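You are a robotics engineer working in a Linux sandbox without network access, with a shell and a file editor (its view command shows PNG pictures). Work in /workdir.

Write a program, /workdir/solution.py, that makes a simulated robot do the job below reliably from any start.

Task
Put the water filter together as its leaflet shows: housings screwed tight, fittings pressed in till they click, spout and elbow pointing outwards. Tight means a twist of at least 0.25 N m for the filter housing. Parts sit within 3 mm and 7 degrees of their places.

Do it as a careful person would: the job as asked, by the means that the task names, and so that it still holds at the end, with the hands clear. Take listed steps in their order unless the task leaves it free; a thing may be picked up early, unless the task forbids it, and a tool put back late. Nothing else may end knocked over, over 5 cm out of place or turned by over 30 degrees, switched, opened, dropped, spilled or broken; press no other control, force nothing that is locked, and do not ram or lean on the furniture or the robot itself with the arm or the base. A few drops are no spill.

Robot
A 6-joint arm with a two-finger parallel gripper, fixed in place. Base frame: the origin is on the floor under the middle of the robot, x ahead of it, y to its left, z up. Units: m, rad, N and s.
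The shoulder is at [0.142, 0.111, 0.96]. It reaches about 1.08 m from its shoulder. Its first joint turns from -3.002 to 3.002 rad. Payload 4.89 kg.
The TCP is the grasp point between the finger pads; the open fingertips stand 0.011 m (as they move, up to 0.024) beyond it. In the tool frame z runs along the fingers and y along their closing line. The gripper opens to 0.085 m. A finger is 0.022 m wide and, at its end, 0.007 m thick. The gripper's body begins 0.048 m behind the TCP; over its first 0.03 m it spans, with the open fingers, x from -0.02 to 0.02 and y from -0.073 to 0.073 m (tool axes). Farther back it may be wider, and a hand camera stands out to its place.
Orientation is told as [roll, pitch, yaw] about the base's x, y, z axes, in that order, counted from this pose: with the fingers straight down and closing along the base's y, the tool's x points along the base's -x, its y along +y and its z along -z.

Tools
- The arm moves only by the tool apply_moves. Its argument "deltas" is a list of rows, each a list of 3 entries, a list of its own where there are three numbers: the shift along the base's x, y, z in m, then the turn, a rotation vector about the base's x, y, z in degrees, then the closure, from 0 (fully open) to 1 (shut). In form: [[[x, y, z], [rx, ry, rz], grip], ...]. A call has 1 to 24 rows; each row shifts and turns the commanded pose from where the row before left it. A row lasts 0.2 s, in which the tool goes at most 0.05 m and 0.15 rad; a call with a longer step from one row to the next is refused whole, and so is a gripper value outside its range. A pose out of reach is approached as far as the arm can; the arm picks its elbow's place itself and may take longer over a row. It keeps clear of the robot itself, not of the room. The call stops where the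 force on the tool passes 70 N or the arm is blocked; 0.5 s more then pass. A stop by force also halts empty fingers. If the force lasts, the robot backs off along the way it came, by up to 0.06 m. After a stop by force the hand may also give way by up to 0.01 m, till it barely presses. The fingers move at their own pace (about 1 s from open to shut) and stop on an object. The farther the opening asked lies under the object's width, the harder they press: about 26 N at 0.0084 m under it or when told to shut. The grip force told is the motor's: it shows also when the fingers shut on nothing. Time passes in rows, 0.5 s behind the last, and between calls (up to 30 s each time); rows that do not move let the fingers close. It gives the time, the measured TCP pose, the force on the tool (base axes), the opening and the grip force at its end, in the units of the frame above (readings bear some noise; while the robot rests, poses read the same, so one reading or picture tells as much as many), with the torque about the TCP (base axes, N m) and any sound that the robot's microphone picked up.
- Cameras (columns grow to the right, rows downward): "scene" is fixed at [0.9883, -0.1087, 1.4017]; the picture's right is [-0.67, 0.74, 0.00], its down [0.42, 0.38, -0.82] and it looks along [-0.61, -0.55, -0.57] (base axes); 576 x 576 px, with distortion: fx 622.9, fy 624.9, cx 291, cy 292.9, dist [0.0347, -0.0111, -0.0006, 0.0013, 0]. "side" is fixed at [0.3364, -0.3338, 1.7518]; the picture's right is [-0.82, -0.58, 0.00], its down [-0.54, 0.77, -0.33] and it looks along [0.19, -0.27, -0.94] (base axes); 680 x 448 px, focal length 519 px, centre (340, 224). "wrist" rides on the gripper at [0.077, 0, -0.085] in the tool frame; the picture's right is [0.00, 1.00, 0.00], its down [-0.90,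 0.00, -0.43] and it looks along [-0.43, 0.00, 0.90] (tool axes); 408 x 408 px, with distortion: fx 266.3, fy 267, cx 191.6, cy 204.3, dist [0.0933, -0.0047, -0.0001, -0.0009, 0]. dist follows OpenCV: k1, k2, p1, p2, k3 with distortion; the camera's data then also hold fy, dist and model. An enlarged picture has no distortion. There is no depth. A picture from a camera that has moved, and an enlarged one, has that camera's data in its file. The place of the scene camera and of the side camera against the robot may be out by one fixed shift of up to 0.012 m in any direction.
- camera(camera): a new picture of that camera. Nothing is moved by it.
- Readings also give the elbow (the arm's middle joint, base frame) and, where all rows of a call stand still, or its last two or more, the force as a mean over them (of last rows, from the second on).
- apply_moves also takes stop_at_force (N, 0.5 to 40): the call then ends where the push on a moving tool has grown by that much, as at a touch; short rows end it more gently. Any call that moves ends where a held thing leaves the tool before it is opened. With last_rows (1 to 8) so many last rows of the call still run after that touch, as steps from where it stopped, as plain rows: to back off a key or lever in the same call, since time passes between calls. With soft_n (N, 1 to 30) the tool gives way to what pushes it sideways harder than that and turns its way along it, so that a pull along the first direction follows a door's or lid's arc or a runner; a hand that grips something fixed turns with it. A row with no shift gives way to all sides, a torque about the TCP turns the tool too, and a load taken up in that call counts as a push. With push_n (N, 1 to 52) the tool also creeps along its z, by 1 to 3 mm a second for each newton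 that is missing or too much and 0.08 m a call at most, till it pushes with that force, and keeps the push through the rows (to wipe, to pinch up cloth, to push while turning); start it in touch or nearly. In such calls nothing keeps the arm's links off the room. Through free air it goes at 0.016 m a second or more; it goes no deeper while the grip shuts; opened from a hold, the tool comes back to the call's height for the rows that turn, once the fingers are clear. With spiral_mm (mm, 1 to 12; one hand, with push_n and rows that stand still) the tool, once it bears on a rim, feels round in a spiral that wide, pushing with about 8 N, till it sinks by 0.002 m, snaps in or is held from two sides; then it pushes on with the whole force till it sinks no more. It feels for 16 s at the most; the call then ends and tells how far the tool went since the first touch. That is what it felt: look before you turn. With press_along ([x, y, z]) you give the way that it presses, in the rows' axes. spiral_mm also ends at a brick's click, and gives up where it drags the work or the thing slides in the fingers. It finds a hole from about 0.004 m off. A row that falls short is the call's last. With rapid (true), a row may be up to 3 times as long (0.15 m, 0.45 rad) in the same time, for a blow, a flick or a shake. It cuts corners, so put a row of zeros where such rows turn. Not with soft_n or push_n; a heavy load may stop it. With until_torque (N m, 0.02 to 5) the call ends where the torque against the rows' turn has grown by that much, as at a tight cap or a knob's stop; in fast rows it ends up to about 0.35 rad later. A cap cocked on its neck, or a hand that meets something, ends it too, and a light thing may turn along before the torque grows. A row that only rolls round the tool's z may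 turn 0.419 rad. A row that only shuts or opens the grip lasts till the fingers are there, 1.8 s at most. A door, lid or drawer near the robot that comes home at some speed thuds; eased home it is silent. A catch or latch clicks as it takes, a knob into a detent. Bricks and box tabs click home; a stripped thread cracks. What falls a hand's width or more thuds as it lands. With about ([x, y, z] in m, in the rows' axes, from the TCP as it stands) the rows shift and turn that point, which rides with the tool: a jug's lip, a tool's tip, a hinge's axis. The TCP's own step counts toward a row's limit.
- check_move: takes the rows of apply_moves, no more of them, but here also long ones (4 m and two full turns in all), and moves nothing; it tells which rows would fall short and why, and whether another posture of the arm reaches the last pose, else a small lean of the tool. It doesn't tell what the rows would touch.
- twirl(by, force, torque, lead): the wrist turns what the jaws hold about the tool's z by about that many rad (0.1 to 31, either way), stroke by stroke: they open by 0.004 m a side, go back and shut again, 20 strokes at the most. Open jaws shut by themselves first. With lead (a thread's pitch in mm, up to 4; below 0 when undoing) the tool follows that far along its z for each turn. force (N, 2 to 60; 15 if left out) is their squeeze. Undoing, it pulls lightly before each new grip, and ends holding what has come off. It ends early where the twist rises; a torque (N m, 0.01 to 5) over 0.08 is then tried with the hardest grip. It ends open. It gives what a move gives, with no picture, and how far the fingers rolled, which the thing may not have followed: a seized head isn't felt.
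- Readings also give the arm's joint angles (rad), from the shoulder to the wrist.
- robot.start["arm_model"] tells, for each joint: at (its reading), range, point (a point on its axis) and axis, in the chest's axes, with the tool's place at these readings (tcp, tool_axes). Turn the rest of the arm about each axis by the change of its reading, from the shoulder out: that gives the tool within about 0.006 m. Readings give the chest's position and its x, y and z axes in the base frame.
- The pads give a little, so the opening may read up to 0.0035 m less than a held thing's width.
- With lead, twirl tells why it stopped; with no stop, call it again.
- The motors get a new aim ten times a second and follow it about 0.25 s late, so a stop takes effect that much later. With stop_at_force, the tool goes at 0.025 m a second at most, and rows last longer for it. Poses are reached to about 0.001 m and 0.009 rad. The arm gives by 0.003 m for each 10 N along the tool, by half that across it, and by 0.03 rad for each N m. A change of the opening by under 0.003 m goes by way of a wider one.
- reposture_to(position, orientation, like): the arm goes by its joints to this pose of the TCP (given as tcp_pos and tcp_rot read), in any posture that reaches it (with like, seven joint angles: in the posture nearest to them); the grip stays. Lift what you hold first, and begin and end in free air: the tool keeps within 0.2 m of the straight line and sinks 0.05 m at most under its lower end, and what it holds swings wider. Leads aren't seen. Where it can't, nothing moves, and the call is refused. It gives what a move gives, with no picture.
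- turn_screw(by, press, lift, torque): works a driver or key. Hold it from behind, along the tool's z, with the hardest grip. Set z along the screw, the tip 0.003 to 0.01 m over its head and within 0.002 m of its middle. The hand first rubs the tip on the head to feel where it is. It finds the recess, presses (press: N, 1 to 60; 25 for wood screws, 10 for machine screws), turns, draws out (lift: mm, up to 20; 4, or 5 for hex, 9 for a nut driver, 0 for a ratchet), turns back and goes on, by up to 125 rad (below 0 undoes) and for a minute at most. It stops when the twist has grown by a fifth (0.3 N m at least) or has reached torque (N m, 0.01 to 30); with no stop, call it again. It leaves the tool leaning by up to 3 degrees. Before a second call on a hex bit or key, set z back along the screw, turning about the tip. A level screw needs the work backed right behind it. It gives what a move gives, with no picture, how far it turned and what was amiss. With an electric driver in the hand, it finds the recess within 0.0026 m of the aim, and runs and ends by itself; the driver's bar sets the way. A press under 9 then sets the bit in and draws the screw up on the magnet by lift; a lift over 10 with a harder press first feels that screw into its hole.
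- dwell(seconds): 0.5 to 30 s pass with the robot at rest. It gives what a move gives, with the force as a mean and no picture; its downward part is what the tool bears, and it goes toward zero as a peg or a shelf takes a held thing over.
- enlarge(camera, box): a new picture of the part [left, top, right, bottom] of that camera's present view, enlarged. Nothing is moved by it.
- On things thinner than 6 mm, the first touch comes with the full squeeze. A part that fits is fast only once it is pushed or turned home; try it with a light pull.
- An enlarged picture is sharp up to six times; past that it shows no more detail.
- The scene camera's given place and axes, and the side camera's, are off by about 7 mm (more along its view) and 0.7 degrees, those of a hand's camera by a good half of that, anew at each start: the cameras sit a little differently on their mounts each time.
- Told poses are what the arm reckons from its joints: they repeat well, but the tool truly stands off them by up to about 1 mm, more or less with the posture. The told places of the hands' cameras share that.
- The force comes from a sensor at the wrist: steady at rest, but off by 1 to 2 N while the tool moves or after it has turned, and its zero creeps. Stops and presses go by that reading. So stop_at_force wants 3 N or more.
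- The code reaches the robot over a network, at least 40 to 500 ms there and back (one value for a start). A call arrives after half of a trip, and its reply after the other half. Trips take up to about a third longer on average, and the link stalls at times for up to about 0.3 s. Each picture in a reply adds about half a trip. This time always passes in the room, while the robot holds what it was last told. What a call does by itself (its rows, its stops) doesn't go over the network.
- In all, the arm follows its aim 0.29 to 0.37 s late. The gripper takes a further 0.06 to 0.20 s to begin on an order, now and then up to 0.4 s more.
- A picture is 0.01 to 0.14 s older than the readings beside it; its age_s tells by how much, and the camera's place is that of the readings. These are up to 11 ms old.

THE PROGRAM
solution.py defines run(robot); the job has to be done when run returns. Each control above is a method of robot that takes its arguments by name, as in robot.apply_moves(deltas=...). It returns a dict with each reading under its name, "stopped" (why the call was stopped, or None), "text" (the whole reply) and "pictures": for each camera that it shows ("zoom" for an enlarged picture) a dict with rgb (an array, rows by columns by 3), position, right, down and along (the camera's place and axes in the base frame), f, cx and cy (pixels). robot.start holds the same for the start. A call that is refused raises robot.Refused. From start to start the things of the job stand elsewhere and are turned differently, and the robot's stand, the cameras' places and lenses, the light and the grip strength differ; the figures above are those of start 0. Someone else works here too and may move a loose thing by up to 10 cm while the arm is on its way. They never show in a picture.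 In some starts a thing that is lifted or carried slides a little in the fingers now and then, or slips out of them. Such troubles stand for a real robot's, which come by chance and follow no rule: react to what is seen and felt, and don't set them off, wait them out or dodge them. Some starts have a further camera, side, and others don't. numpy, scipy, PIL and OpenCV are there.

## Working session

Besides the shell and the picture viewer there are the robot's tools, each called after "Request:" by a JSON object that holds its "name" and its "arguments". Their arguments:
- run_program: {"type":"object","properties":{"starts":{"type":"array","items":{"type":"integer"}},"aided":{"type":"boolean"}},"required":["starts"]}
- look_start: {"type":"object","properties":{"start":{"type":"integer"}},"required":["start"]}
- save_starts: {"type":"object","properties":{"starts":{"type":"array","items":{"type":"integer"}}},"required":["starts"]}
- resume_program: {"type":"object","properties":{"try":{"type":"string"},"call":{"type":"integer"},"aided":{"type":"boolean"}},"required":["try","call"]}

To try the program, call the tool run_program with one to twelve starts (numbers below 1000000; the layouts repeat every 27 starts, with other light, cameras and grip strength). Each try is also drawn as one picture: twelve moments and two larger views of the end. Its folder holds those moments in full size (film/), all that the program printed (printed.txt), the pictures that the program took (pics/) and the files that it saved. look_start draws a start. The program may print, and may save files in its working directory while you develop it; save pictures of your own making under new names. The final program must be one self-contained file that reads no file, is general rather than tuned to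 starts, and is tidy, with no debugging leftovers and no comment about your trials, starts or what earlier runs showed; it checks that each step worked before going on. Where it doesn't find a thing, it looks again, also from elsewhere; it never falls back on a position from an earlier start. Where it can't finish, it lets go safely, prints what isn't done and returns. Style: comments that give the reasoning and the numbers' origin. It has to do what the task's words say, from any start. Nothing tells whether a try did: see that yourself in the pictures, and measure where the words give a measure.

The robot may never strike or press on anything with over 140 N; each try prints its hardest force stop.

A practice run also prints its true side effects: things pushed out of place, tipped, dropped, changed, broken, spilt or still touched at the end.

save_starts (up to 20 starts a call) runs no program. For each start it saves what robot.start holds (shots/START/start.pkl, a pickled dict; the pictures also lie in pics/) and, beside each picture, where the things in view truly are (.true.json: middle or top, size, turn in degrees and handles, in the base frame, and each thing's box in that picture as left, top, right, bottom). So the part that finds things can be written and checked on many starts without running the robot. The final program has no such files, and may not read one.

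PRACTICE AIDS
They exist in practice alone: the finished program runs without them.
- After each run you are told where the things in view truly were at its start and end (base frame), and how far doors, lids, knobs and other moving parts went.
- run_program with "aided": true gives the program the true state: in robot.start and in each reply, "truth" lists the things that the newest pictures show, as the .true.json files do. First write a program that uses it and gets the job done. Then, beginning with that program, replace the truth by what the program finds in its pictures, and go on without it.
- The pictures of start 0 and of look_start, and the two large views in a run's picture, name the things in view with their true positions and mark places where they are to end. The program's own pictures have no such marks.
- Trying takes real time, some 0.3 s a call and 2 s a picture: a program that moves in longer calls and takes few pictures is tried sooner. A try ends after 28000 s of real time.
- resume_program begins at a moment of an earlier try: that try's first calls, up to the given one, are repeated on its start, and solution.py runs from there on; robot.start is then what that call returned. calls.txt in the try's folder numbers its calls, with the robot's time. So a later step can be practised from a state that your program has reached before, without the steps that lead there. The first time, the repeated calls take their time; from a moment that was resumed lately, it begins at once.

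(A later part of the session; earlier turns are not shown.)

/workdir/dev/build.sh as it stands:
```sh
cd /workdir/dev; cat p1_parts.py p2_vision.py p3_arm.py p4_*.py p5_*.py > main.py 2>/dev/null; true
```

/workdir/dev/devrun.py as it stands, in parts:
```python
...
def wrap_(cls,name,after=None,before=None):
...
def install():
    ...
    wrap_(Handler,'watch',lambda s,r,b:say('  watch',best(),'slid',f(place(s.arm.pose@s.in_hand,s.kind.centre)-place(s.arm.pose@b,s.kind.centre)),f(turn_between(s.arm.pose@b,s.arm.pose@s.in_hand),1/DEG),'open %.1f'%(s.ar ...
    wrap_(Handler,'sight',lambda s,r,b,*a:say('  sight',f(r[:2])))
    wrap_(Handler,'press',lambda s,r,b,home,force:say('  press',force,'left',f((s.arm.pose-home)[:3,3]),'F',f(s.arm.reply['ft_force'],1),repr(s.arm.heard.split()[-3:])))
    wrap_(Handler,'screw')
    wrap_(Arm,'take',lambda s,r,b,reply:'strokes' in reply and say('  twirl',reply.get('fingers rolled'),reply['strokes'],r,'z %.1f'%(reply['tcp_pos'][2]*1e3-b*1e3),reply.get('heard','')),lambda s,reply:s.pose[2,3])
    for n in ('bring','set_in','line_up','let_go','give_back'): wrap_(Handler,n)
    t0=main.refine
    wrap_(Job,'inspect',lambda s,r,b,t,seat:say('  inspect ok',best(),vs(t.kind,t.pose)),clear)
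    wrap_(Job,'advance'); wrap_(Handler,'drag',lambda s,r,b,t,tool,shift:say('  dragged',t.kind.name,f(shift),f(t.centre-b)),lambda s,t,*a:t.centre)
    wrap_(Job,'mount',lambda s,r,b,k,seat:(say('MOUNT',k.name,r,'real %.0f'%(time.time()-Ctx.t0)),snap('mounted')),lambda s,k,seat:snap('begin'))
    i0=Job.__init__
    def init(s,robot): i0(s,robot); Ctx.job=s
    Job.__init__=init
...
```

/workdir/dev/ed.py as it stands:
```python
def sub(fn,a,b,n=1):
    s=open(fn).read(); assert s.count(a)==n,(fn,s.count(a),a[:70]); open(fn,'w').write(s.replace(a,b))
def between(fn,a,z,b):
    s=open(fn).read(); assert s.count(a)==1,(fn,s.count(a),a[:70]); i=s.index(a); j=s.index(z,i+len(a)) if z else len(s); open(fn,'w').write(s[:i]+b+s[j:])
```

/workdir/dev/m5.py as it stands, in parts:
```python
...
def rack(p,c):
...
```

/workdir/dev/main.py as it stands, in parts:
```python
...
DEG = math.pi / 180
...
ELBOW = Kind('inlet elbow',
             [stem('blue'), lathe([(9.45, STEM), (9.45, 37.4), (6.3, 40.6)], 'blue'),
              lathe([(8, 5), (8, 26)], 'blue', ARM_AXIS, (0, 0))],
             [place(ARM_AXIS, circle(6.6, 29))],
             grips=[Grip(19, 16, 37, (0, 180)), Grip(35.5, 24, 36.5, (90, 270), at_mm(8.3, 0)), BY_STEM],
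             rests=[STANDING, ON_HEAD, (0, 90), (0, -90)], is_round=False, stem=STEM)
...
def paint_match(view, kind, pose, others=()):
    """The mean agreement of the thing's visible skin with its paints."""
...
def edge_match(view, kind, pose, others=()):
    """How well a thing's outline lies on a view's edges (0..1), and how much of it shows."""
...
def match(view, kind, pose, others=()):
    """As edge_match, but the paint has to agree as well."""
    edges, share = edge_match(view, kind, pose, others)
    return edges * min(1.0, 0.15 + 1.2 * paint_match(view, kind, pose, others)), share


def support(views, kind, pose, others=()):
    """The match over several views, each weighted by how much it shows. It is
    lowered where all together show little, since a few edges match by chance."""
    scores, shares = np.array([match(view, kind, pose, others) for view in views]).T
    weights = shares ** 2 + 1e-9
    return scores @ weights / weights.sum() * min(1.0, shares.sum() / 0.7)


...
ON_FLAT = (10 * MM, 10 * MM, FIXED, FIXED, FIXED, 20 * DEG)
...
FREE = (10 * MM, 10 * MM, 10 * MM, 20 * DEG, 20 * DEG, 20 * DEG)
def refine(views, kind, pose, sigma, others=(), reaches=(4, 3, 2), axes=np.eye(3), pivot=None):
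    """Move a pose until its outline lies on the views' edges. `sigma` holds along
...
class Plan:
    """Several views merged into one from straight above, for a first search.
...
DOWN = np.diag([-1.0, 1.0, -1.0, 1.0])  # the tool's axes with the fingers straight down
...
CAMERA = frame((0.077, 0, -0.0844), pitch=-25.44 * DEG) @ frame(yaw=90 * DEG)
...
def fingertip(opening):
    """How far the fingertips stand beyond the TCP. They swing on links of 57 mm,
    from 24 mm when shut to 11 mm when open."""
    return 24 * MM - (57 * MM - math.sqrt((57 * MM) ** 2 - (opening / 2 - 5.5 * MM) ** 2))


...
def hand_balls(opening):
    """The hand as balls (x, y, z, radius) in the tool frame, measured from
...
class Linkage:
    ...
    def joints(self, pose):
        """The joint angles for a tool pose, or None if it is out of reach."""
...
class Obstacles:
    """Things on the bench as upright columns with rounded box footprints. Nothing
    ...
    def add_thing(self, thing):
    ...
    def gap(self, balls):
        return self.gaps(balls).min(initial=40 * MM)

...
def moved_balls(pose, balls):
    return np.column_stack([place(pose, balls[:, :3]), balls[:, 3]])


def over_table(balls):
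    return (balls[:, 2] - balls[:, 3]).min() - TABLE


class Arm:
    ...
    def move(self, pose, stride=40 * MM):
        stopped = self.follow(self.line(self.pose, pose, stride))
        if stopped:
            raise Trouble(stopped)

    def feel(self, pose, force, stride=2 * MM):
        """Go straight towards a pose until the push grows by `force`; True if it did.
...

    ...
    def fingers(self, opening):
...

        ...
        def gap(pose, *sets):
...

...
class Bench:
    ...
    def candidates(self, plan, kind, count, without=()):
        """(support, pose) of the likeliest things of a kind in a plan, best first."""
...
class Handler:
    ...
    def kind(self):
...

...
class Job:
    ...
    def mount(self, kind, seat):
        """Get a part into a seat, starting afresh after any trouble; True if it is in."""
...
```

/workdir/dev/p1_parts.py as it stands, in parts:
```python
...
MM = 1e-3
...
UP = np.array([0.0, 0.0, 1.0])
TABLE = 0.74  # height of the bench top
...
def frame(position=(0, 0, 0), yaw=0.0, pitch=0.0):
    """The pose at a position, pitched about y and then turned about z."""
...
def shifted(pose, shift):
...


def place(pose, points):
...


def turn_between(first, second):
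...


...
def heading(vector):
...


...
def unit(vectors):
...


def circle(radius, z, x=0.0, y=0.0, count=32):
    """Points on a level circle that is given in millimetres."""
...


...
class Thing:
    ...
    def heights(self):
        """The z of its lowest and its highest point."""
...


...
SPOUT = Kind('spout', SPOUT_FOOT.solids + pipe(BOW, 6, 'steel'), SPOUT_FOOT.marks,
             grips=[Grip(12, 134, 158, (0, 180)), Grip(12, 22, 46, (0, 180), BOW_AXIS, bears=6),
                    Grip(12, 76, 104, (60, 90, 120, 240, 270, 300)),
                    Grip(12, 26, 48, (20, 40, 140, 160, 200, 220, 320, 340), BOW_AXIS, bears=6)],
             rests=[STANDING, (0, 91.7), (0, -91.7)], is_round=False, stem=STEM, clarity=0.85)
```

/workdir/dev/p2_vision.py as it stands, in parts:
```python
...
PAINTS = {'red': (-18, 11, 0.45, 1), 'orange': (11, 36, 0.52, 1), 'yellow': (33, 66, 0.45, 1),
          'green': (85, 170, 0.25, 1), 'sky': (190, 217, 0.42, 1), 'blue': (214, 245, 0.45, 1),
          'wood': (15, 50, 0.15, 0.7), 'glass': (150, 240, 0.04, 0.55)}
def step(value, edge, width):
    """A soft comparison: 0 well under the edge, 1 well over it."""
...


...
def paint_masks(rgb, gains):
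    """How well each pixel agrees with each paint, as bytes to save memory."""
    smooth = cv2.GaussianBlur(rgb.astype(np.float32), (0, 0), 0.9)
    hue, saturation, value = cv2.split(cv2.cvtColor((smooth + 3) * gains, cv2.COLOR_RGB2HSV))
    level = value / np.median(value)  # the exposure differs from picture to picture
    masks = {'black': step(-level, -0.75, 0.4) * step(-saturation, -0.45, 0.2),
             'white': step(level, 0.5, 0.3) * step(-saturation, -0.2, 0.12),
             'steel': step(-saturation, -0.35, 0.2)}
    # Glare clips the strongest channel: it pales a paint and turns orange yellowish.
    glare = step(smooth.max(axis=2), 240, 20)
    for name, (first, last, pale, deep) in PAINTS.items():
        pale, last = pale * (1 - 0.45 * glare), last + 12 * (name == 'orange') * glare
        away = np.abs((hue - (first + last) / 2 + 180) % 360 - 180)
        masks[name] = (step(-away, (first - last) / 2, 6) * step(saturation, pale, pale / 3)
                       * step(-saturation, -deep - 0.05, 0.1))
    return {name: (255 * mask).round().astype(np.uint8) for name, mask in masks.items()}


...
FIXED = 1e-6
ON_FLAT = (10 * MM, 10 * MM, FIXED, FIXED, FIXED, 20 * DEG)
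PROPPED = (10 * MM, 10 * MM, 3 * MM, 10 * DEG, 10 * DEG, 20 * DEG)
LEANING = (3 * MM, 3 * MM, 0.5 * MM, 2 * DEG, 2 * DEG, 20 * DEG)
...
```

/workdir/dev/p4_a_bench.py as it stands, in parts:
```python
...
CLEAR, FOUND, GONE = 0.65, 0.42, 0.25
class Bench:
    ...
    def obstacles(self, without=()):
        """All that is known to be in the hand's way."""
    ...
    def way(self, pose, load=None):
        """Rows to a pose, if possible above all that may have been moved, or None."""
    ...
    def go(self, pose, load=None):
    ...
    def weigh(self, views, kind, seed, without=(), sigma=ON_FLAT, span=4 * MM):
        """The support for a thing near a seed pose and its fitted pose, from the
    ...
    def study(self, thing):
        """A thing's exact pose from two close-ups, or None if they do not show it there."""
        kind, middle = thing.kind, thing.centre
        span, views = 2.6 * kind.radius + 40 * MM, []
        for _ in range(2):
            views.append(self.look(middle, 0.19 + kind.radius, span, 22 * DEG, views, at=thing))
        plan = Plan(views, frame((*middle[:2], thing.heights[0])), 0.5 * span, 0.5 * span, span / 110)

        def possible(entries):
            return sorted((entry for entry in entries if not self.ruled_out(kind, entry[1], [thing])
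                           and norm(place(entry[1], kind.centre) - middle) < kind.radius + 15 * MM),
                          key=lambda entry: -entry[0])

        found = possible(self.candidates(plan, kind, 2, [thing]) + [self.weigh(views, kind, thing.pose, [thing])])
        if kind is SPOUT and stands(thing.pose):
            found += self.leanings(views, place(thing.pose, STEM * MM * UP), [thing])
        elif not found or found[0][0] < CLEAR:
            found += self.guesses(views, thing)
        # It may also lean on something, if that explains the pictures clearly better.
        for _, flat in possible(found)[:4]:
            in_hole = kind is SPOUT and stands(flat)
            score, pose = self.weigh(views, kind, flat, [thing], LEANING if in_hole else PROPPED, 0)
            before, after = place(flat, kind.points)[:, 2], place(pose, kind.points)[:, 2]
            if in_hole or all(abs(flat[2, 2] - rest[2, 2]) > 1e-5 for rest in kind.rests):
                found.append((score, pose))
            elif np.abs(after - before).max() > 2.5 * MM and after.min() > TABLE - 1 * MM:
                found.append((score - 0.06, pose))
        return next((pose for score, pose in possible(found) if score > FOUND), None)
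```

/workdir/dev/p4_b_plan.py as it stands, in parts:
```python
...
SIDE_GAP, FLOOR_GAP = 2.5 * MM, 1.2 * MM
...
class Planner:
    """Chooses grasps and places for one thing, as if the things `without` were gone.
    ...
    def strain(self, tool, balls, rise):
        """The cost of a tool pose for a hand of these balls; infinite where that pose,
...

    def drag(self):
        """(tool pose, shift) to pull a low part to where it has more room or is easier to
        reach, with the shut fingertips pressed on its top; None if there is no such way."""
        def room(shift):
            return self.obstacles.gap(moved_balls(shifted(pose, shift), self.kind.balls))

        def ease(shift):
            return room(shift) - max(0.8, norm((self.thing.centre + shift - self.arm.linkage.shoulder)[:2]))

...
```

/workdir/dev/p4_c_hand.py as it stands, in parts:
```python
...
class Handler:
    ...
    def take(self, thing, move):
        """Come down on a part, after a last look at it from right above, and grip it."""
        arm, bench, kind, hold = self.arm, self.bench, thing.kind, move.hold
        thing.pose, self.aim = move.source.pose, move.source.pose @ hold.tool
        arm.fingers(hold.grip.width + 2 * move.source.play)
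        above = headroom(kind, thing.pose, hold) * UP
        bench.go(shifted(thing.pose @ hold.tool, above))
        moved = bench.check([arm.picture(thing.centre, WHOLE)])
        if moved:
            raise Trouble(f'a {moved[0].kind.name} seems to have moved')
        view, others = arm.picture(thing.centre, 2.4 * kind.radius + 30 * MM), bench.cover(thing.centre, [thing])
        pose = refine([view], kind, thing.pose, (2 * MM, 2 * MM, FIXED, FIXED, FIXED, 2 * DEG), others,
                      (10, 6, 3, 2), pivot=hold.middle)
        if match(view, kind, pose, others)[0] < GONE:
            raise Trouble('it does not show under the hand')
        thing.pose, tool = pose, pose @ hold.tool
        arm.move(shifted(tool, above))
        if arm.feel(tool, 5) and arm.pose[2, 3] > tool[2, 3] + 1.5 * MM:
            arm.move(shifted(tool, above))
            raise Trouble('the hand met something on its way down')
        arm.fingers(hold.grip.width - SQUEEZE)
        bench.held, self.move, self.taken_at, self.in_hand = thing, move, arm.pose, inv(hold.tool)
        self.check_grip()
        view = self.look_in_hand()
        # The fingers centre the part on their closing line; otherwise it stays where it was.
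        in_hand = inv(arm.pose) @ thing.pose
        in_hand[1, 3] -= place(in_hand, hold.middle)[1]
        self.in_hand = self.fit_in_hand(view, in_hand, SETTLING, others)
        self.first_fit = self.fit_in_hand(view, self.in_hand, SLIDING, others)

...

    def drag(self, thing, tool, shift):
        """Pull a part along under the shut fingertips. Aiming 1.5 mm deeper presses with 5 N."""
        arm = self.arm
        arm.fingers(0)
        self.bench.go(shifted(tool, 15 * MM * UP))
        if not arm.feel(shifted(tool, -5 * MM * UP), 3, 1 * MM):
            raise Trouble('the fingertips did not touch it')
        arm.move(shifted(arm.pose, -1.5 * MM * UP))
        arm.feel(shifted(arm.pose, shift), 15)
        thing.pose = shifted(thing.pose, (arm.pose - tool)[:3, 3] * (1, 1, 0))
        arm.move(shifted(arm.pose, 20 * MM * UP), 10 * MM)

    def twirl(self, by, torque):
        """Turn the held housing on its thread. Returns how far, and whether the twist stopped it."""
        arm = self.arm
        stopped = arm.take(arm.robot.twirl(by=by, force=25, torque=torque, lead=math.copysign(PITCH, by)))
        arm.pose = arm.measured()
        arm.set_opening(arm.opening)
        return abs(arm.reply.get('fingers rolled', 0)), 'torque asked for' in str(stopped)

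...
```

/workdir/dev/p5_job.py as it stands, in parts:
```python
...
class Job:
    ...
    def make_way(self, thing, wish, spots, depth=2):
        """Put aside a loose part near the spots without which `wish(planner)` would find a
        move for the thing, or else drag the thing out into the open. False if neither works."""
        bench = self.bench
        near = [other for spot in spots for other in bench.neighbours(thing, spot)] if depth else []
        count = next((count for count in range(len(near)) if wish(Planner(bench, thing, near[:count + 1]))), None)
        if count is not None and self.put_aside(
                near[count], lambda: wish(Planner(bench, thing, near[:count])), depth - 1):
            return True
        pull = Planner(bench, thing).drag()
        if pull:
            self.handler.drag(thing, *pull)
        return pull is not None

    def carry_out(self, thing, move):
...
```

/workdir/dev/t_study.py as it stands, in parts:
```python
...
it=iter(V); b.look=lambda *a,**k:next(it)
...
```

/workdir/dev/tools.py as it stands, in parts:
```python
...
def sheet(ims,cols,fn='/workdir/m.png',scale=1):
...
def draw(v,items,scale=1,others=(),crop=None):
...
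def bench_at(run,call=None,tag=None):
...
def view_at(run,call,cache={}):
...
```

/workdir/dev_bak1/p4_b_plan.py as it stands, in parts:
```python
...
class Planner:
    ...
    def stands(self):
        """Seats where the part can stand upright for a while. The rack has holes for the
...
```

```bash
cd /workdir/dev; cat > x.py <<'E'
from tools import *
run='027_start36'; ims=[]
for calls in ((540,543),):
    b=bench_at(run,calls[0]); V=[view_at(run,c) for c in calls]
    t=[t for t in b.things if t.kind is ELBOW][0]; kind=ELBOW; middle=t.centre; span=2.6*kind.radius+.04
    plan = Plan(V, frame((*middle[:2], t.heights[0])), 0.5 * span, 0.5 * span, span / 110)
    s,p=b.candidates(plan,kind,2,[t])[0]
    for v in V: print(edge_match(v,kind,p),paint_match(v,kind,p)); ims.append(draw(v,[(kind,p)]))
    for v in V:
        q=refine([v],kind,p,ON_FLAT,(),(6,4,3,2)); print(match(v,kind,q),(q-p)[:3,3]*1e3)
    q=refine(V,kind,p,FREE,(),(6,4,3,2)); print(support(V,kind,q),(place(q,kind.centre)-place(p,kind.centre))*1e3,turn_between(p,q)/DEG)
    for v in V: print(np.round(v.told[:3,3],3), np.round(b.arm.linkage.joints(v.told@inv(CAMERA)),2))
    print(b.arm.mount[:3,3]*1e3)
sheet(ims,2)
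E
OMP_NUM_THREADS=1 python x.py
```

```text
(np.float64(0.3925532742592091), np.float64(1.0)) 0.8094877
(np.float64(0.4552568829635086), np.float64(1.0)) 0.5840831
(np.float64(0.6347074867912255), np.float64(1.0)) [-5.23793098e-01  2.05405197e+00  7.19984516e-07]
(np.float64(0.59145021023195), np.float64(1.0)) [-1.10467561e+00  6.70161036e-01 -6.11759754e-07]
0.7298293457692572 [ 0.56585973  0.8052694  -1.43919712] [ 1.80317094 -3.48803992  4.18015463]
[ 0.571 -0.122  0.947] [-0.24  0.54  1.75  1.93  2.11 -0.92]
[ 0.45  -0.241  0.948] [-1.2   0.24  2.27  2.21  0.99  1.06]
[ 0.89156466  3.54972524 -7.78045315]
```

View /workdir/m.png

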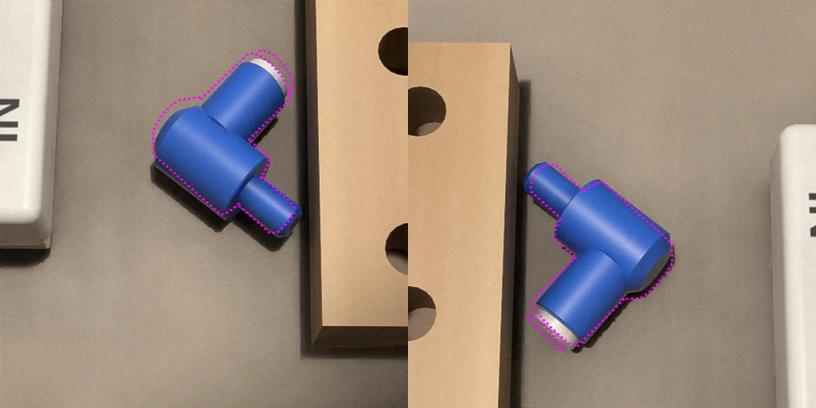

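```bash
cd /workdir/dev; cat t_replay.py t_plan.py | head -80; cat > x.py <<'E'
from ed import *
sub('p2_vision.py',"""    # Glare clips the strongest channel: it pales a paint and turns orange yellowish.
    glare = step(smooth.max(axis=2), 240, 20)
    for name, (first, last, pale, deep) in PAINTS.items():
        pale, last = pale * (1 - 0.45 * glare), last + 12 * (name == 'orange') * glare
""","""    # Glare clips the strongest channel: it pales a paint and turns orange yellowish.
    # Deep shadow pales a paint too.
    glare, shade = step(smooth.max(axis=2), 240, 20), step(-smooth.max(axis=2), -65, 30)
    for name, (first, last, pale, deep) in PAINTS.items():
        pale, last = pale * (1 - 0.45 * glare - 0.25 * shade), last + 12 * (name == 'orange') * glare
""")
sub('p2_vision.py',"""PROPPED = (""","""ABOUT_FLAT = (10 * MM, 10 * MM, 1 * MM, FIXED, FIXED, 20 * DEG)
PROPPED = (""")
sub('p4_c_hand.py',"if match(view, kind, pose, others)[0] < GONE:","if edge_match(view, kind, pose, others)[0] < GONE:")
between('p4_a_bench.py',"        # It may also lean on something, if that explains","        return next((pose for score, pose in possible(found)","""        for _, flat in possible(found)[:4]:
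            # The arm's error of 1 mm at each viewpoint shows as a small false height.
            score, pose = self.weigh(views, kind, flat, [thing], ABOUT_FLAT, 0)
            if abs(pose[2, 3] - flat[2, 3]) < 2.5 * MM:
                found.append((score, shifted(pose, (flat[2, 3] - pose[2, 3]) * UP)))
            # It may also lean on something, if that explains the pictures clearly better.
            in_hole = kind is SPOUT and stands(flat)
            score, pose = self.weigh(views, kind, flat, [thing], LEANING if in_hole else PROPPED, 0)
            before, after = place(flat, kind.points)[:, 2], place(pose, kind.points)[:, 2]
            if in_hole or all(abs(flat[2, 2] - rest[2, 2]) > 1e-5 for rest in kind.rests):
                found.append((score, pose))
            elif np.abs(after - before).max() > 2.5 * MM and after.min() > TABLE - 1 * MM:
                found.append((score - 0.06, pose))
""")
between('p4_b_plan.py',"    def drag(self):",None,'''    def shove(self):
        """(tool pose, shift) to push a low, lying part with the shut fingertips to where it has
        more room or is easier to reach, or at least along its wall, which turns it. None if
        there is no such way."""
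        def room(shift):
            return self.obstacles.gap(moved_balls(shifted(pose, shift), self.kind.balls))

        def ease(shift):
            return room(shift) - max(0.8, norm((self.thing.centre + shift - self.arm.linkage.shoulder)[:2]))

        def behind(tool, ahead):
            while itself.gap(moved_balls(tool, hand)) < SIDE_GAP:
                tool = shifted(tool, -2 * MM * ahead)
            return tool

        pose, (low, high), hand, itself = self.thing.pose, self.thing.heights, hand_balls(0), Obstacles()
        if high - low > 60 * MM or self.kind.stem and stands(pose):
            return None
        itself.add_thing(self.thing)
        least = min(room(np.zeros(3)), 3 * MM) - 1 * MM
        shifts = [shift for far in (20, 35) for shift in circle(far, 0, count=24) @ self.bench.rack.pose[:3, :3].T
                  if min(room(shift * part) for part in (0.2, 0.5, 0.75, 1)) > least]
        for shift in sorted(shifts, key=lambda shift: 0.1 * norm(shift) - ease(shift)):
            ahead, ways = unit(shift), []
            stroke = shift + 4 * MM * ahead
            for yaw, pitch, aside in itertools.product(range(0, 360, 45), (0, 25, -25, 45, -45), (0, 8, -8)):
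                spot = self.thing.centre + aside * MM * np.cross(UP, ahead)
                tool = frame(spot, heading(ahead) + yaw * DEG, pitch * DEG) @ DOWN @ frame(-fingertip(0) * UP)
                # The tips stay under the part's middle, so that they do not ride up on it.
                lowest = TABLE + over_table(moved_balls(tool, hand))
                tool = behind(shifted(tool, (0.7 * low + 0.3 * high - lowest) * UP), ahead)
                cost = sum(self.strain(shifted(tool, part * stroke), hand, high - low + 12 * MM) for part in (0, 0.5, 1))
                ways.append((cost + 0.1 * abs(aside), len(ways), tool))
            cost, _, tool = min(ways)
            if cost < math.inf:
                return tool, stroke
        return None
''')
between('p4_c_hand.py',"    def drag(self, thing, tool, shift):","    def twirl(self",'''    def shove(self, thing, tool, stroke):
        """Push a part along the bench with the shut fingertips, and stop if it jams."""
        arm = self.arm
        above, self.aim = (thing.heights[1] - TABLE + 12 * MM) * UP, tool
        arm.fingers(0)
        self.bench.go(shifted(tool, above))
        if not arm.feel(tool, 5):
            arm.feel(shifted(tool, stroke), 6)
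            thing.pose = shifted(thing.pose, (arm.pose - tool)[:3, 3] * (1, 1, 0))
            arm.move(shifted(arm.pose, -2 * MM * unit(stroke)))
        arm.move(shifted(arm.pose, above), 10 * MM)

''')
sub('p5_job.py',"or else drag the thing out","or else push the thing out")
sub('p5_job.py',"""        pull = Planner(bench, thing).drag()
        if pull:
            self.handler.drag(thing, *pull)
        return pull is not None
""","""        push = Planner(bench, thing).shove()
        if push:
            self.handler.shove(thing, *push)
        return push is not None
""")
sub('devrun.py',"wrap_(Handler,'drag',","wrap_(Handler,'shove',")
E
python x.py && sh build.sh && cat > x.py <<'E'
from tools import *
for run,c in (('027_start36',510),('027_start36',583),('021_start9',541)):
    b=bench_at(run,c if c!=583 else 597); t=[t for t in b.things if t.kind is ELBOW][0]
    t0=time.time(); r=Planner(b,t).shove(); print(time.time()-t0)
    if r: print(np.round((inv(b.rack.pose)@r[0]@frame(fingertip(0)*UP)),3),np.round(r[1]@b.rack.pose[:3,:3]*1e3), place(inv(b.rack.pose),t.centre))
E
OMP_NUM_THREADS=1 python x.py;  OMP_NUM_THREADS=1 python t_study.py 027_start36 540 543 elbow;  OMP_NUM_THREADS=1 python t_study.py 027_start36 580 583 elbow
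```

```text
"""dev only: replay a recorded run through main, with time and memory."""
import sys,time,resource,faulthandler,pickle
import main; from main import *
from rec import load
class Done(BaseException): pass
class Replay:
    class Refused(Exception): pass
    def __init__(s,run):
        s.f=open(f'/workdir/runs/{run}/replies.pkl','rb'); s.start=pickle.load(s.f)[2]; s.n=0; s.t=time.process_time()
    def __getattr__(s,name):
        def call(**k):
            s.n+=1; dt=time.process_time()-s.t
            if dt>1.5: print(s.n,name,'cpu %.1f'%dt,'rss %d MB'%(resource.getrusage(0).ru_maxrss/1024),flush=True)
            try: n,kk,r=pickle.load(s.f)
            except EOFError: print('end of record at',s.n,name); raise Done
            if n!=name: print('diverged at',s.n,name,n); raise Done
            s.t=time.process_time(); return r
        return call
if __name__=='__main__':
    faulthandler.dump_traceback_later(int(sys.argv[2]) if len(sys.argv)>2 else 200,exit=True)
    try: main.run(Replay(sys.argv[1]))
    except Done: pass
    print('rss %d MB'%(resource.getrusage(0).ru_maxrss/1024),'cpu',time.process_time())
"""kinematic dry run of the planner on stored scenes"""
from t_search import *
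import os; DEBUG=os.environ.get('D')
def bench_of(n):
    class R: start=pickle.load(open(f'/workdir/shots/{n}/start.pkl','rb'))
    b=Bench(Arm(R())); b.surveyed=True
    for t,p in zip([b.base,b.rack,b.rods]+b.things,pickle.load(open(f'/workdir/dev/scene{n}.pkl','rb'))): t.pose=p
    b.arm.linkage.lamp=place(b.rack.pose,LAMP_AT)
    return b
if __name__=='__main__':
  for n in map(int,sys.argv[1:]):
    b=bench_of(n); out=[]; t00=time.time()
    for kind,seat in steps(b):
        c=[t for t in b.loose() if t.kind is kind]
        if not c: out.append('none:'+kind.name); continue
        t=c[0]; s=kind.name.split()[-1][:4]+':'
        if b.on_top(t,t.pose): s+='UNDER '
        for k in range(4):
            t0=time.time(); P=Planner(b,t); m=P.towards(seat)
            if DEBUG and (m is None or DEBUG in kind.name): import t_why; print(s,' pick',t_why.why(P,t,likenesses(kind,t.pose),62*DEG,.03),'\n put',t_why.why(P,t,seat.poses(kind),93*DEG,seat.stations[0]))
            if m is None: s+='FAIL'; t.pose=seat.pose; break
            p=m.target.pose
            s+='%.1f(%d,%d%s)'%(m.cost,tilt(m.source.pose@m.hold.tool@DOWN)/DEG+.5,tilt(p@m.hold.tool@DOWN)/DEG+.5,('t' if m.source.play<.005 else '')+('p' if m.hold.family[0]>=len(kind.grips) else ''))
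            if time.time()-t0>4: s+='[%ds]'%(time.time()-t0)
            t.pose=p
            if kind.is_round and tilt(p)>1.8: t.pose=frame((*t.centre[:2],TABLE),heading(p[:3,2]))@kind.rests[1]
            if m.seat is seat: break
            s+='>' if m.seat.depth else '_>'
        if kind is HOUSING and not Planner(b,t).transfer(None,only=lambda h:h.family[2:]==(0,0)): s+='NOVERT'
        t.mounted=True; out+=[s] if len(s)>15 or 'FAIL' in s else []
    print(n,'%ds'%(time.time()-t00),' '.join(out),flush=True)
4.300133466720581
[[ 0.612 -0.5    0.612 -0.159]
 [-0.354 -0.866 -0.354  0.036]
 [ 0.707 -0.    -0.707  0.013]
 [ 0.     0.     0.     1.   ]] [38. 10. -0.] [-0.13228183  0.03544633  0.00944999]
1.5733222961425781 (90.00000000233489, array([ 0.4943232 , -0.18272217,  0.74945   ]), np.float64(0.48579962406372956)) [{'name': 'inlet elbow', 'centre': [0.494, -0.182, 0.749], 'size': [0.036, 0.019, 0.041], 'yaw': 6.0, 'tilt': 90, 'foot_top_z': [0.738, 0.76]}]
1.5096087455749512 (90.00000000383046, array([ 0.49374361, -0.18283952,  0.74945   ]), np.float64(0.44436443593741914)) [{'name': 'inlet elbow', 'centre': [0.493, -0.182, 0.749], 'size': [0.036, 0.019, 0.041], 'yaw': 6.0, 'tilt': 90, 'foot_top_z': [0.738, 0.76]}]Traceback (most recent call last):
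  File "/workdir/dev/x.py", line 4, in <module>
    t0=time.time(); r=Planner(b,t).shove(); print(time.time()-t0)
                      ~~~~~~~~~~~~~~~~~~^^
  File "/workdir/dev/main.py", line 2020, in shove
    pose, (low, high), hand, itself = self.thing.pose, self.thing.heights, hand_balls(0), Obstacles()
                                                       ^^^^^^^^^^^^^^^^^^
  File "/workdir/dev/main.py", line 202, in heights
    z = place(self.pose, self.kind.points)[:, 2]
        ~~~~~^^^^^^^^^^^^^^^^^^^^^^^^^^^^^
  File "/workdir/dev/main.py", line 63, in place
    return np.asarray(points) @ pose[:3, :3].T + pose[:3, 3]
                                ~~~~^^^^^^^^
TypeError: 'NoneType' object is not subscriptable
```

Request:
{"name": "run_program", "arguments": {"starts": [32,36,28,33,39,40,41,42], "aided": true}}

```text
start 32: the program ran to its end; ended at 1598 s after 727 calls; force stops 0; side effects: none; picture: runs/028_start32/film.png
truly, at the start (base frame, m): filter base middle [0.559, 0.439, 0.771], turned 88.0 degrees; housing seal middle [0.714, 0.549, 0.743], turned 115.0 degrees; sediment cartridge middle [0.612, 0.621, 0.789], turned 122.0 degrees; cartridge bung middle [0.634, 0.682, 0.749], turned 73.0 degrees; housing seal middle [0.706, 0.434, 0.743], turned -106.0 degrees; carbon cartridge middle [0.482, 0.612, 0.789], turned -177.0 degrees; cartridge bung middle [0.719, 0.434, 0.749], turned -98.0 degrees; housing seal middle [0.697, 0.35, 0.743], turned -165.0 degrees; mineral cartridge middle [0.511, 0.738, 0.789], turned -102.0 degrees; cartridge bung middle [0.452, 0.458, 0.749], turned 8.0 degrees; filter housing middle [0.515, 0.245, 0.809], turned -112.0 degrees; filter housing middle [0.612, 0.223, 0.809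], turned 156.0 degrees; filter housing middle [0.728, 0.233, 0.809], turned -173.0 degrees; inlet elbow middle [0.451, 0.389, 0.749], turned 148.0 degrees; pressure meter middle [0.398, 0.199, 0.76], turned 118.0 degrees; flush stopper middle [0.444, 0.289, 0.756], turned -118.0 degrees
truly, at the end (base frame, m): filter base middle [0.557, 0.439, 0.771], turned 87.0 degrees; housing seal middle [0.534, 0.527, 0.771], turned 81.0 degrees; sediment cartridge middle [0.527, 0.353, 0.837], turned 123.0 degrees; cartridge bung middle [0.53, 0.44, 0.886], turned 40.0 degrees; housing seal middle [0.531, 0.44, 0.771], turned -82.0 degrees; carbon cartridge middle [0.531, 0.44, 0.837], turned 164.0 degrees; cartridge bung middle [0.534, 0.528, 0.886], turned -148.0 degrees; housing seal middle [0.526, 0.352, 0.771], turned -168.0 degrees; mineral cartridge middle [0.535, 0.528, 0.837], turned -111.0 degrees; cartridge bung middle [0.526, 0.352, 0.886], turned -6.0 degrees; filter housing middle [0.535, 0.528, 0.844], turned -99.0 degrees; filter housing middle [0.53, 0.44, 0.844], turned 155.0 degrees; filter housing middle [0.526, 0.352, 0.844], turned -166.0 degrees; inlet elbow middle [0.592, 0.319, 0.79], turned 88.0 degrees; pressure meter middle [0.595, 0.382, 0.789], turned -25.0 degrees; flush stopper middle [0.597, 0.437, 0.785], turned 54.0 degrees
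inlet elbow: it does not go into its seat
The filter is assembled.
sim 1598 real 1693

start 36: the program ran to its end; ended at 1442 s after 598 calls; force stops 0; side effects: none; picture: runs/028_start36/film.png
truly, at the start (base frame, m): filter base middle [0.5, -0.343, 0.771], turned -135.0 degrees; housing seal middle [0.633, -0.382, 0.743], turned -15.0 degrees; sediment cartridge middle [0.557, -0.071, 0.789], turned 25.0 degrees; cartridge bung middle [0.742, -0.229, 0.749], turned 86.0 degrees; housing seal middle [0.574, -0.442, 0.743], turned -143.0 degrees; carbon cartridge middle [0.661, -0.14, 0.789], turned -106.0 degrees; cartridge bung middle [0.728, -0.169, 0.749], turned 89.0 degrees; housing seal middle [0.544, -0.555, 0.743], turned -144.0 degrees; mineral cartridge middle [0.842, -0.276, 0.789], turned 51.0 degrees; cartridge bung middle [0.326, -0.228, 0.749], turned -54.0 degrees; filter housing middle [0.214, -0.418, 0.809], turned 107.0 degrees; filter housing middle [0.333, -0.454, 0.809], turned -56.0 degrees; filter housing middle [0.477, -0.613, 0.809], turned 140.0 degrees; inlet elbow middle [0.497, -0.175, 0.749], turned 4.0 degrees; pressure meter middle [0.321, -0.355, 0.76], turned -109.0 degrees; flush stopper middle [0.471, -0.237, 0.756], turned 12.0 degrees
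truly, at the end (base frame, m): filter base middle [0.5, -0.343, 0.771], turned -135.0 degrees; housing seal middle [0.519, -0.362, 0.771], turned 0.0 degrees; sediment cartridge middle [0.582, -0.301, 0.837], turned 10.0 degrees; cartridge bung middle [0.581, -0.3, 0.886], turned 73.0 degrees; housing seal middle [0.581, -0.301, 0.771], turned -112.0 degrees; carbon cartridge middle [0.518, -0.362, 0.837], turned -122.0 degrees; cartridge bung middle [0.518, -0.362, 0.886], turned -34.0 degrees; housing seal middle [0.455, -0.424, 0.771], turned -115.0 degrees; mineral cartridge middle [0.456, -0.425, 0.837], turned -1.0 degrees; cartridge bung middle [0.456, -0.424, 0.886], turned -55.0 degrees; filter housing middle [0.519, -0.362, 0.844], turned 149.0 degrees; filter housing middle [0.581, -0.3, 0.844], turned -30.0 degrees; filter housing middle [0.456, -0.424, 0.844], turned 125.0 degrees; inlet elbow middle [0.556, -0.232, 0.79], turned -136.0 degrees; pressure meter middle [0.511, -0.276, 0.789], turned 41.0 degrees; flush stopper middle [0.472, -0.314, 0.785], turned 24.0 degrees
mineral cartridge: stopped in row 7: the held thing left the tool; the commanded pose is now the measured one
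The filter is assembled.
sim 1442 real 1435

start 28: the program ran to its end; ended at 1182 s after 552 calls; force stops 0; side effects: none; picture: runs/028_start28/film.png
truly, at the start (base frame, m): filter base middle [0.559, 0.507, 0.771], turned -88.0 degrees; housing seal middle [0.691, 0.583, 0.743], turned 170.0 degrees; sediment cartridge middle [0.523, 0.686, 0.789], turned 107.0 degrees; cartridge bung middle [0.55, 0.755, 0.749], turned -71.0 degrees; housing seal middle [0.701, 0.493, 0.743], turned 93.0 degrees; carbon cartridge middle [0.6, 0.698, 0.789], turned -174.0 degrees; cartridge bung middle [0.36, 0.742, 0.749], turned 150.0 degrees; housing seal middle [0.722, 0.338, 0.743], turned 175.0 degrees; mineral cartridge middle [0.425, 0.744, 0.789], turned 176.0 degrees; cartridge bung middle [0.677, 0.421, 0.749], turned -85.0 degrees; filter housing middle [0.476, 0.283, 0.809], turned -66.0 degrees; filter housing middle [0.38, 0.253, 0.809], turned -97.0 degrees; filter housing middle [0.623, 0.298, 0.809], turned -113.0 degrees; inlet elbow middle [0.34, 0.593, 0.749], turned 121.0 degrees; pressure meter middle [0.451, 0.356, 0.76], turned 15.0 degrees; flush stopper middle [0.334, 0.41, 0.756], turned 116.0 degrees
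truly, at the end (base frame, m): filter base middle [0.56, 0.507, 0.771], turned -89.0 degrees; housing seal middle [0.586, 0.507, 0.771], turned 170.0 degrees; sediment cartridge middle [0.585, 0.596, 0.837], turned 94.0 degrees; cartridge bung middle [0.589, 0.419, 0.886], turned -90.0 degrees; housing seal middle [0.585, 0.596, 0.771], turned 95.0 degrees; carbon cartridge middle [0.588, 0.507, 0.837], turned 178.0 degrees; cartridge bung middle [0.585, 0.596, 0.886], turned 124.0 degrees; housing seal middle [0.588, 0.419, 0.771], turned -127.0 degrees; mineral cartridge middle [0.589, 0.42, 0.837], turned 148.0 degrees; cartridge bung middle [0.587, 0.507, 0.886], turned -96.0 degrees; filter housing middle [0.587, 0.507, 0.844], turned -59.0 degrees; filter housing middle [0.588, 0.419, 0.844], turned -100.0 degrees; filter housing middle [0.585, 0.595, 0.844], turned -112.0 degrees; inlet elbow middle [0.518, 0.624, 0.79], turned -89.0 degrees; pressure meter middle [0.519, 0.561, 0.789], turned -26.0 degrees; flush stopper middle [0.52, 0.506, 0.785], turned 88.0 degrees
The filter is assembled.
sim 1182 real 1217

start 33: the program ran to its end; ended at 1271 s after 556 calls; force stops 0; side effects: none; picture: runs/028_start33/film.png
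truly, at the start (base frame, m): filter base middle [0.486, -0.603, 0.771], turned -179.0 degrees; housing seal middle [0.491, -0.751, 0.743], turned -113.0 degrees; sediment cartridge middle [0.526, -0.497, 0.789], turned -94.0 degrees; cartridge bung middle [0.502, -0.383, 0.749], turned 31.0 degrees; housing seal middle [0.398, -0.743, 0.743], turned 140.0 degrees; carbon cartridge middle [0.772, -0.776, 0.789], turned -39.0 degrees; cartridge bung middle [0.627, -0.438, 0.761], turned -102.0 degrees; housing seal middle [0.258, -0.77, 0.743], turned -60.0 degrees; mineral cartridge middle [0.752, -0.517, 0.789], turned 120.0 degrees; cartridge bung middle [0.361, -0.407, 0.749], turned -77.0 degrees; filter housing middle [0.28, -0.558, 0.809], turned 179.0 degrees; filter housing middle [0.218, -0.65, 0.809], turned 163.0 degrees; filter housing middle [0.173, -0.466, 0.809], turned -160.0 degrees; inlet elbow middle [0.688, -0.479, 0.749], turned 124.0 degrees; pressure meter middle [0.303, -0.684, 0.76], turned -33.0 degrees; flush stopper middle [0.297, -0.504, 0.756], turned -169.0 degrees
truly, at the end (base frame, m): filter base middle [0.486, -0.601, 0.771], turned -180.0 degrees; housing seal middle [0.486, -0.628, 0.771], turned -112.0 degrees; sediment cartridge middle [0.574, -0.628, 0.837], turned -99.0 degrees; cartridge bung middle [0.574, -0.628, 0.886], turned 49.0 degrees; housing seal middle [0.574, -0.627, 0.771], turned 158.0 degrees; carbon cartridge middle [0.486, -0.628, 0.837], turned -56.0 degrees; cartridge bung middle [0.399, -0.628, 0.886], turned -133.0 degrees; housing seal middle [0.398, -0.628, 0.771], turned -29.0 degrees; mineral cartridge middle [0.399, -0.629, 0.837], turned 88.0 degrees; cartridge bung middle [0.486, -0.628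, 0.886], turned -44.0 degrees; filter housing middle [0.398, -0.628, 0.844], turned -176.0 degrees; filter housing middle [0.486, -0.628, 0.844], turned 177.0 degrees; filter housing middle [0.574, -0.627, 0.844], turned -136.0 degrees; inlet elbow middle [0.604, -0.56, 0.79], turned -180.0 degrees; pressure meter middle [0.541, -0.561, 0.789], turned -107.0 degrees; flush stopper middle [0.486, -0.561, 0.785], turned 180.0 degrees
inlet elbow: it has slid too far in the fingers
The filter is assembled.
sim 1271 real 1276

start 39: the program ran to its end; ended at 1307 s after 572 calls; force stops 0; side effects: none; picture: runs/028_start39/film.png
truly, at the start (base frame, m): filter base middle [0.55, 0.445, 0.771], turned -90.0 degrees; housing seal middle [0.697, 0.507, 0.743], turned -135.0 degrees; sediment cartridge middle [0.475, 0.692, 0.789], turned -110.0 degrees; cartridge bung middle [0.649, 0.596, 0.749], turned -16.0 degrees; housing seal middle [0.729, 0.191, 0.743], turned -62.0 degrees; carbon cartridge middle [0.569, 0.691, 0.789], turned -115.0 degrees; cartridge bung middle [0.568, 0.625, 0.749], turned 31.0 degrees; housing seal middle [0.731, 0.395, 0.743], turned -70.0 degrees; mineral cartridge middle [0.412, 0.716, 0.789], turned 1.0 degrees; cartridge bung middle [0.566, 0.213, 0.749], turned 100.0 degrees; filter housing middle [0.459, 0.206, 0.809], turned -142.0 degrees; filter housing middle [0.734, 0.277, 0.809], turned -106.0 degrees; filter housing middle [0.632, 0.252, 0.809], turned -86.0 degrees; inlet elbow middle [0.442, 0.615, 0.749], turned -177.0 degrees; pressure meter middle [0.344, 0.317, 0.76], turned 103.0 degrees; flush stopper middle [0.513, 0.273, 0.756], turned 147.0 degrees
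truly, at the end (base frame, m): filter base middle [0.549, 0.445, 0.771], turned -92.0 degrees; housing seal middle [0.576, 0.444, 0.771], turned -122.0 degrees; sediment cartridge middle [0.578, 0.533, 0.837], turned -108.0 degrees; cartridge bung middle [0.576, 0.444, 0.886], turned 8.0 degrees; housing seal middle [0.573, 0.356, 0.771], turned 173.0 degrees; carbon cartridge middle [0.576, 0.445, 0.837], turned -134.0 degrees; cartridge bung middle [0.578, 0.532, 0.886], turned 20.0 degrees; housing seal middle [0.579, 0.532, 0.771], turned -57.0 degrees; mineral cartridge middle [0.574, 0.356, 0.837], turned -44.0 degrees; cartridge bung middle [0.574, 0.357, 0.886], turned -145.0 degrees; filter housing middle [0.579, 0.532, 0.844], turned -133.0 degrees; filter housing middle [0.576, 0.444, 0.844], turned -106.0 degrees; filter housing middle [0.573, 0.356, 0.844], turned -87.0 degrees; inlet elbow middle [0.513, 0.564, 0.79], turned -92.0 degrees; pressure meter middle [0.511, 0.501, 0.789], turned 73.0 degrees; flush stopper middle [0.509, 0.446, 0.785], turned 85.0 degrees
seal: a seal seems to have moved
The filter is assembled.
sim 1307 real 1291

start 40: the program ran to its end; ended at 1499 s after 657 calls; force stops 0; side effects: none; picture: runs/028_start40/film.png
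truly, at the start (base frame, m): filter base middle [0.557, 0.483, 0.771], turned -92.0 degrees; housing seal middle [0.515, 0.772, 0.743], turned -126.0 degrees; sediment cartridge middle [0.485, 0.655, 0.789], turned -91.0 degrees; cartridge bung middle [0.337, 0.343, 0.749], turned 167.0 degrees; housing seal middle [0.615, 0.769, 0.743], turned -149.0 degrees; carbon cartridge middle [0.62, 0.693, 0.789], turned -90.0 degrees; cartridge bung middle [0.436, 0.27, 0.749], turned 125.0 degrees; housing seal middle [0.72, 0.414, 0.743], turned 146.0 degrees; mineral cartridge middle [0.406, 0.749, 0.789], turned 171.0 degrees; cartridge bung middle [0.466, 0.77, 0.749], turned 165.0 degrees; filter housing middle [0.359, 0.267, 0.809], turned -36.0 degrees; filter housing middle [0.537, 0.263, 0.809], turned -166.0 degrees; filter housing middle [0.632, 0.265, 0.809], turned 65.0 degrees; inlet elbow middle [0.34, 0.485, 0.749], turned 126.0 degrees; pressure meter middle [0.447, 0.399, 0.76], turned 96.0 degrees; flush stopper middle [0.656, 0.366, 0.756], turned -98.0 degrees
truly, at the end (base frame, m): filter base middle [0.554, 0.482, 0.771], turned -94.0 degrees; housing seal middle [0.581, 0.481, 0.771], turned -148.0 degrees; sediment cartridge middle [0.587, 0.569, 0.837], turned -105.0 degrees; cartridge bung middle [0.576, 0.392, 0.886], turned 38.0 degrees; housing seal middle [0.576, 0.392, 0.771], turned 177.0 degrees; carbon cartridge middle [0.582, 0.481, 0.837], turned -116.0 degrees; cartridge bung middle [0.582, 0.48, 0.886], turned 104.0 degrees; housing seal middle [0.586, 0.568, 0.771], turned 1.0 degrees; mineral cartridge middle [0.576, 0.392, 0.837], turned 138.0 degrees; cartridge bung middle [0.588, 0.568, 0.886], turned 156.0 degrees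; filter housing middle [0.576, 0.393, 0.844], turned -48.0 degrees; filter housing middle [0.587, 0.568, 0.844], turned -148.0 degrees; filter housing middle [0.581, 0.48, 0.844], turned 63.0 degrees; inlet elbow middle [0.522, 0.603, 0.79], turned -93.0 degrees; pressure meter middle [0.518, 0.54, 0.789], turned 59.0 degrees; flush stopper middle [0.514, 0.485, 0.785], turned -125.0 degrees
seal: it does not seem to sit right
seal: it has slid too far in the fingers
flush stopper: a flush stopper seems to have moved
The filter is assembled.
sim 1499 real 1469

start 41: the program ran to its end; ended at 1457 s after 575 calls; force stops 0; side effects: none; picture: runs/028_start41/film.png
truly, at the start (base frame, m): filter base middle [0.407, -0.709, 0.771], turned -74.0 degrees; housing seal middle [0.564, -0.823, 0.743], turned -16.0 degrees; sediment cartridge middle [0.557, -0.565, 0.789], turned 3.0 degrees; cartridge bung middle [0.61, -0.456, 0.749], turned 81.0 degrees; housing seal middle [0.718, -0.728, 0.743], turned -5.0 degrees; carbon cartridge middle [0.579, -0.625, 0.789], turned 163.0 degrees; cartridge bung middle [0.579, -0.7, 0.749], turned 63.0 degrees; housing seal middle [0.248, -0.886, 0.743], turned -48.0 degrees; mineral cartridge middle [0.646, -0.679, 0.789], turned -47.0 degrees; cartridge bung middle [0.711, -0.573, 0.749], turned 115.0 degrees; filter housing middle [0.244, -0.563, 0.809], turned -176.0 degrees; filter housing middle [0.25, -0.656, 0.809], turned 95.0 degrees; filter housing middle [0.242, -0.755, 0.809], turned 1.0 degrees; inlet elbow middle [0.348, -0.441, 0.749], turned 74.0 degrees; pressure meter middle [0.204, -0.488, 0.76], turned 135.0 degrees; flush stopper middle [0.432, -0.432, 0.756], turned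 2.0 degrees
truly, at the end (base frame, m): filter base middle [0.407, -0.706, 0.771], turned -77.0 degrees; housing seal middle [0.453, -0.786, 0.771], turned 23.0 degrees; sediment cartridge middle [0.414, -0.615, 0.837], turned -13.0 degrees; cartridge bung middle [0.452, -0.786, 0.886], turned 100.0 degrees; housing seal middle [0.433, -0.7, 0.771], turned 7.0 degrees; carbon cartridge middle [0.433, -0.7, 0.837], turned 148.0 degrees; cartridge bung middle [0.432, -0.701, 0.886], turned 14.0 degrees; housing seal middle [0.413, -0.615, 0.771], turned 41.0 degrees; mineral cartridge middle [0.453, -0.786, 0.837], turned -72.0 degrees; cartridge bung middle [0.413, -0.615, 0.886], turned 95.0 degrees; filter housing middle [0.414, -0.614, 0.844], turned 180.0 degrees; filter housing middle [0.453, -0.786, 0.844], turned 91.0 degrees; filter housing middle [0.433, -0.7, 0.844], turned -11.0 degrees; inlet elbow middle [0.348, -0.441, 0.749], turned 74.0 degrees; pressure meter middle [0.356, -0.661, 0.789], turned -146.0 degrees; flush stopper middle [0.368, -0.715, 0.785], turned 79.0 degrees
spout: stopped in row 7: the held thing left the tool; the commanded pose is now the measured one
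spout: found no way to take it
spout: found no way to take it
spout: found no way to take it
spout: found no way to take it
Not done: spout, inlet elbow
sim 1457 real 1409

start 42: the program ran to its end; ended at 1844 s after 1018 calls; force stops 0; side effects: none; picture: runs/028_start42/film.png
truly, at the start (base frame, m): filter base middle [0.647, 0.426, 0.771], turned -86.0 degrees; housing seal middle [0.777, 0.537, 0.743], turned -100.0 degrees; sediment cartridge middle [0.625, 0.635, 0.789], turned 73.0 degrees; cartridge bung middle [0.536, 0.721, 0.749], turned -145.0 degrees; housing seal middle [0.772, 0.449, 0.743], turned -92.0 degrees; carbon cartridge middle [0.69, 0.709, 0.789], turned 57.0 degrees; cartridge bung middle [0.478, 0.654, 0.749], turned -144.0 degrees; housing seal middle [0.798, 0.362, 0.743], turned -96.0 degrees; mineral cartridge middle [0.553, 0.618, 0.789], turned 121.0 degrees; cartridge bung middle [0.744, 0.589, 0.749], turned 1.0 degrees; filter housing middle [0.455, 0.213, 0.809], turned -105.0 degrees; filter housing middle [0.807, 0.253, 0.809], turned -126.0 degrees; filter housing middle [0.656, 0.221, 0.809], turned -141.0 degrees; inlet elbow middle [0.572, 0.233, 0.749], turned 125.0 degrees; pressure meter middle [0.434, 0.39, 0.76], turned 171.0 degrees; flush stopper middle [0.434, 0.555, 0.756], turned -107.0 degrees
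truly, at the end (base frame, m): filter base middle [0.646, 0.426, 0.771], turned -87.0 degrees; housing seal middle [0.677, 0.339, 0.771], turned -161.0 degrees; sediment cartridge middle [0.668, 0.515, 0.837], turned 59.0 degrees; cartridge bung middle [0.668, 0.515, 0.886], turned -156.0 degrees; housing seal middle [0.668, 0.515, 0.771], turned -76.0 degrees; carbon cartridge middle [0.673, 0.428, 0.837], turned 25.0 degrees; cartridge bung middle [0.673, 0.428, 0.886], turned 158.0 degrees; housing seal middle [0.673, 0.428, 0.771], turned -112.0 degrees; mineral cartridge middle [0.678, 0.34, 0.837], turned 101.0 degrees; cartridge bung middle [0.677, 0.34, 0.886], turned 9.0 degrees; filter housing middle [0.673, 0.427, 0.844], turned -104.0 degrees; filter housing middle [0.668, 0.515, 0.844], turned -124.0 degrees; filter housing middle [0.677, 0.339, 0.844], turned -130.0 degrees; inlet elbow middle [0.509, -0.009, 0.749], turned 160.0 degrees; pressure meter middle [0.603, 0.479, 0.789], turned 116.0 degrees; flush stopper middle [0.606, 0.424, 0.785], turned -132.0 degrees
inlet elbow: stopped in row 12: the held thing left the tool; the commanded pose is now the measured one
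inlet elbow: it is nowhere to be seen
inlet elbow: it is nowhere to be seen
inlet elbow: it is nowhere to be seen
inlet elbow: it is nowhere to be seen
Not done: inlet elbow
sim 1844 real 1974
```

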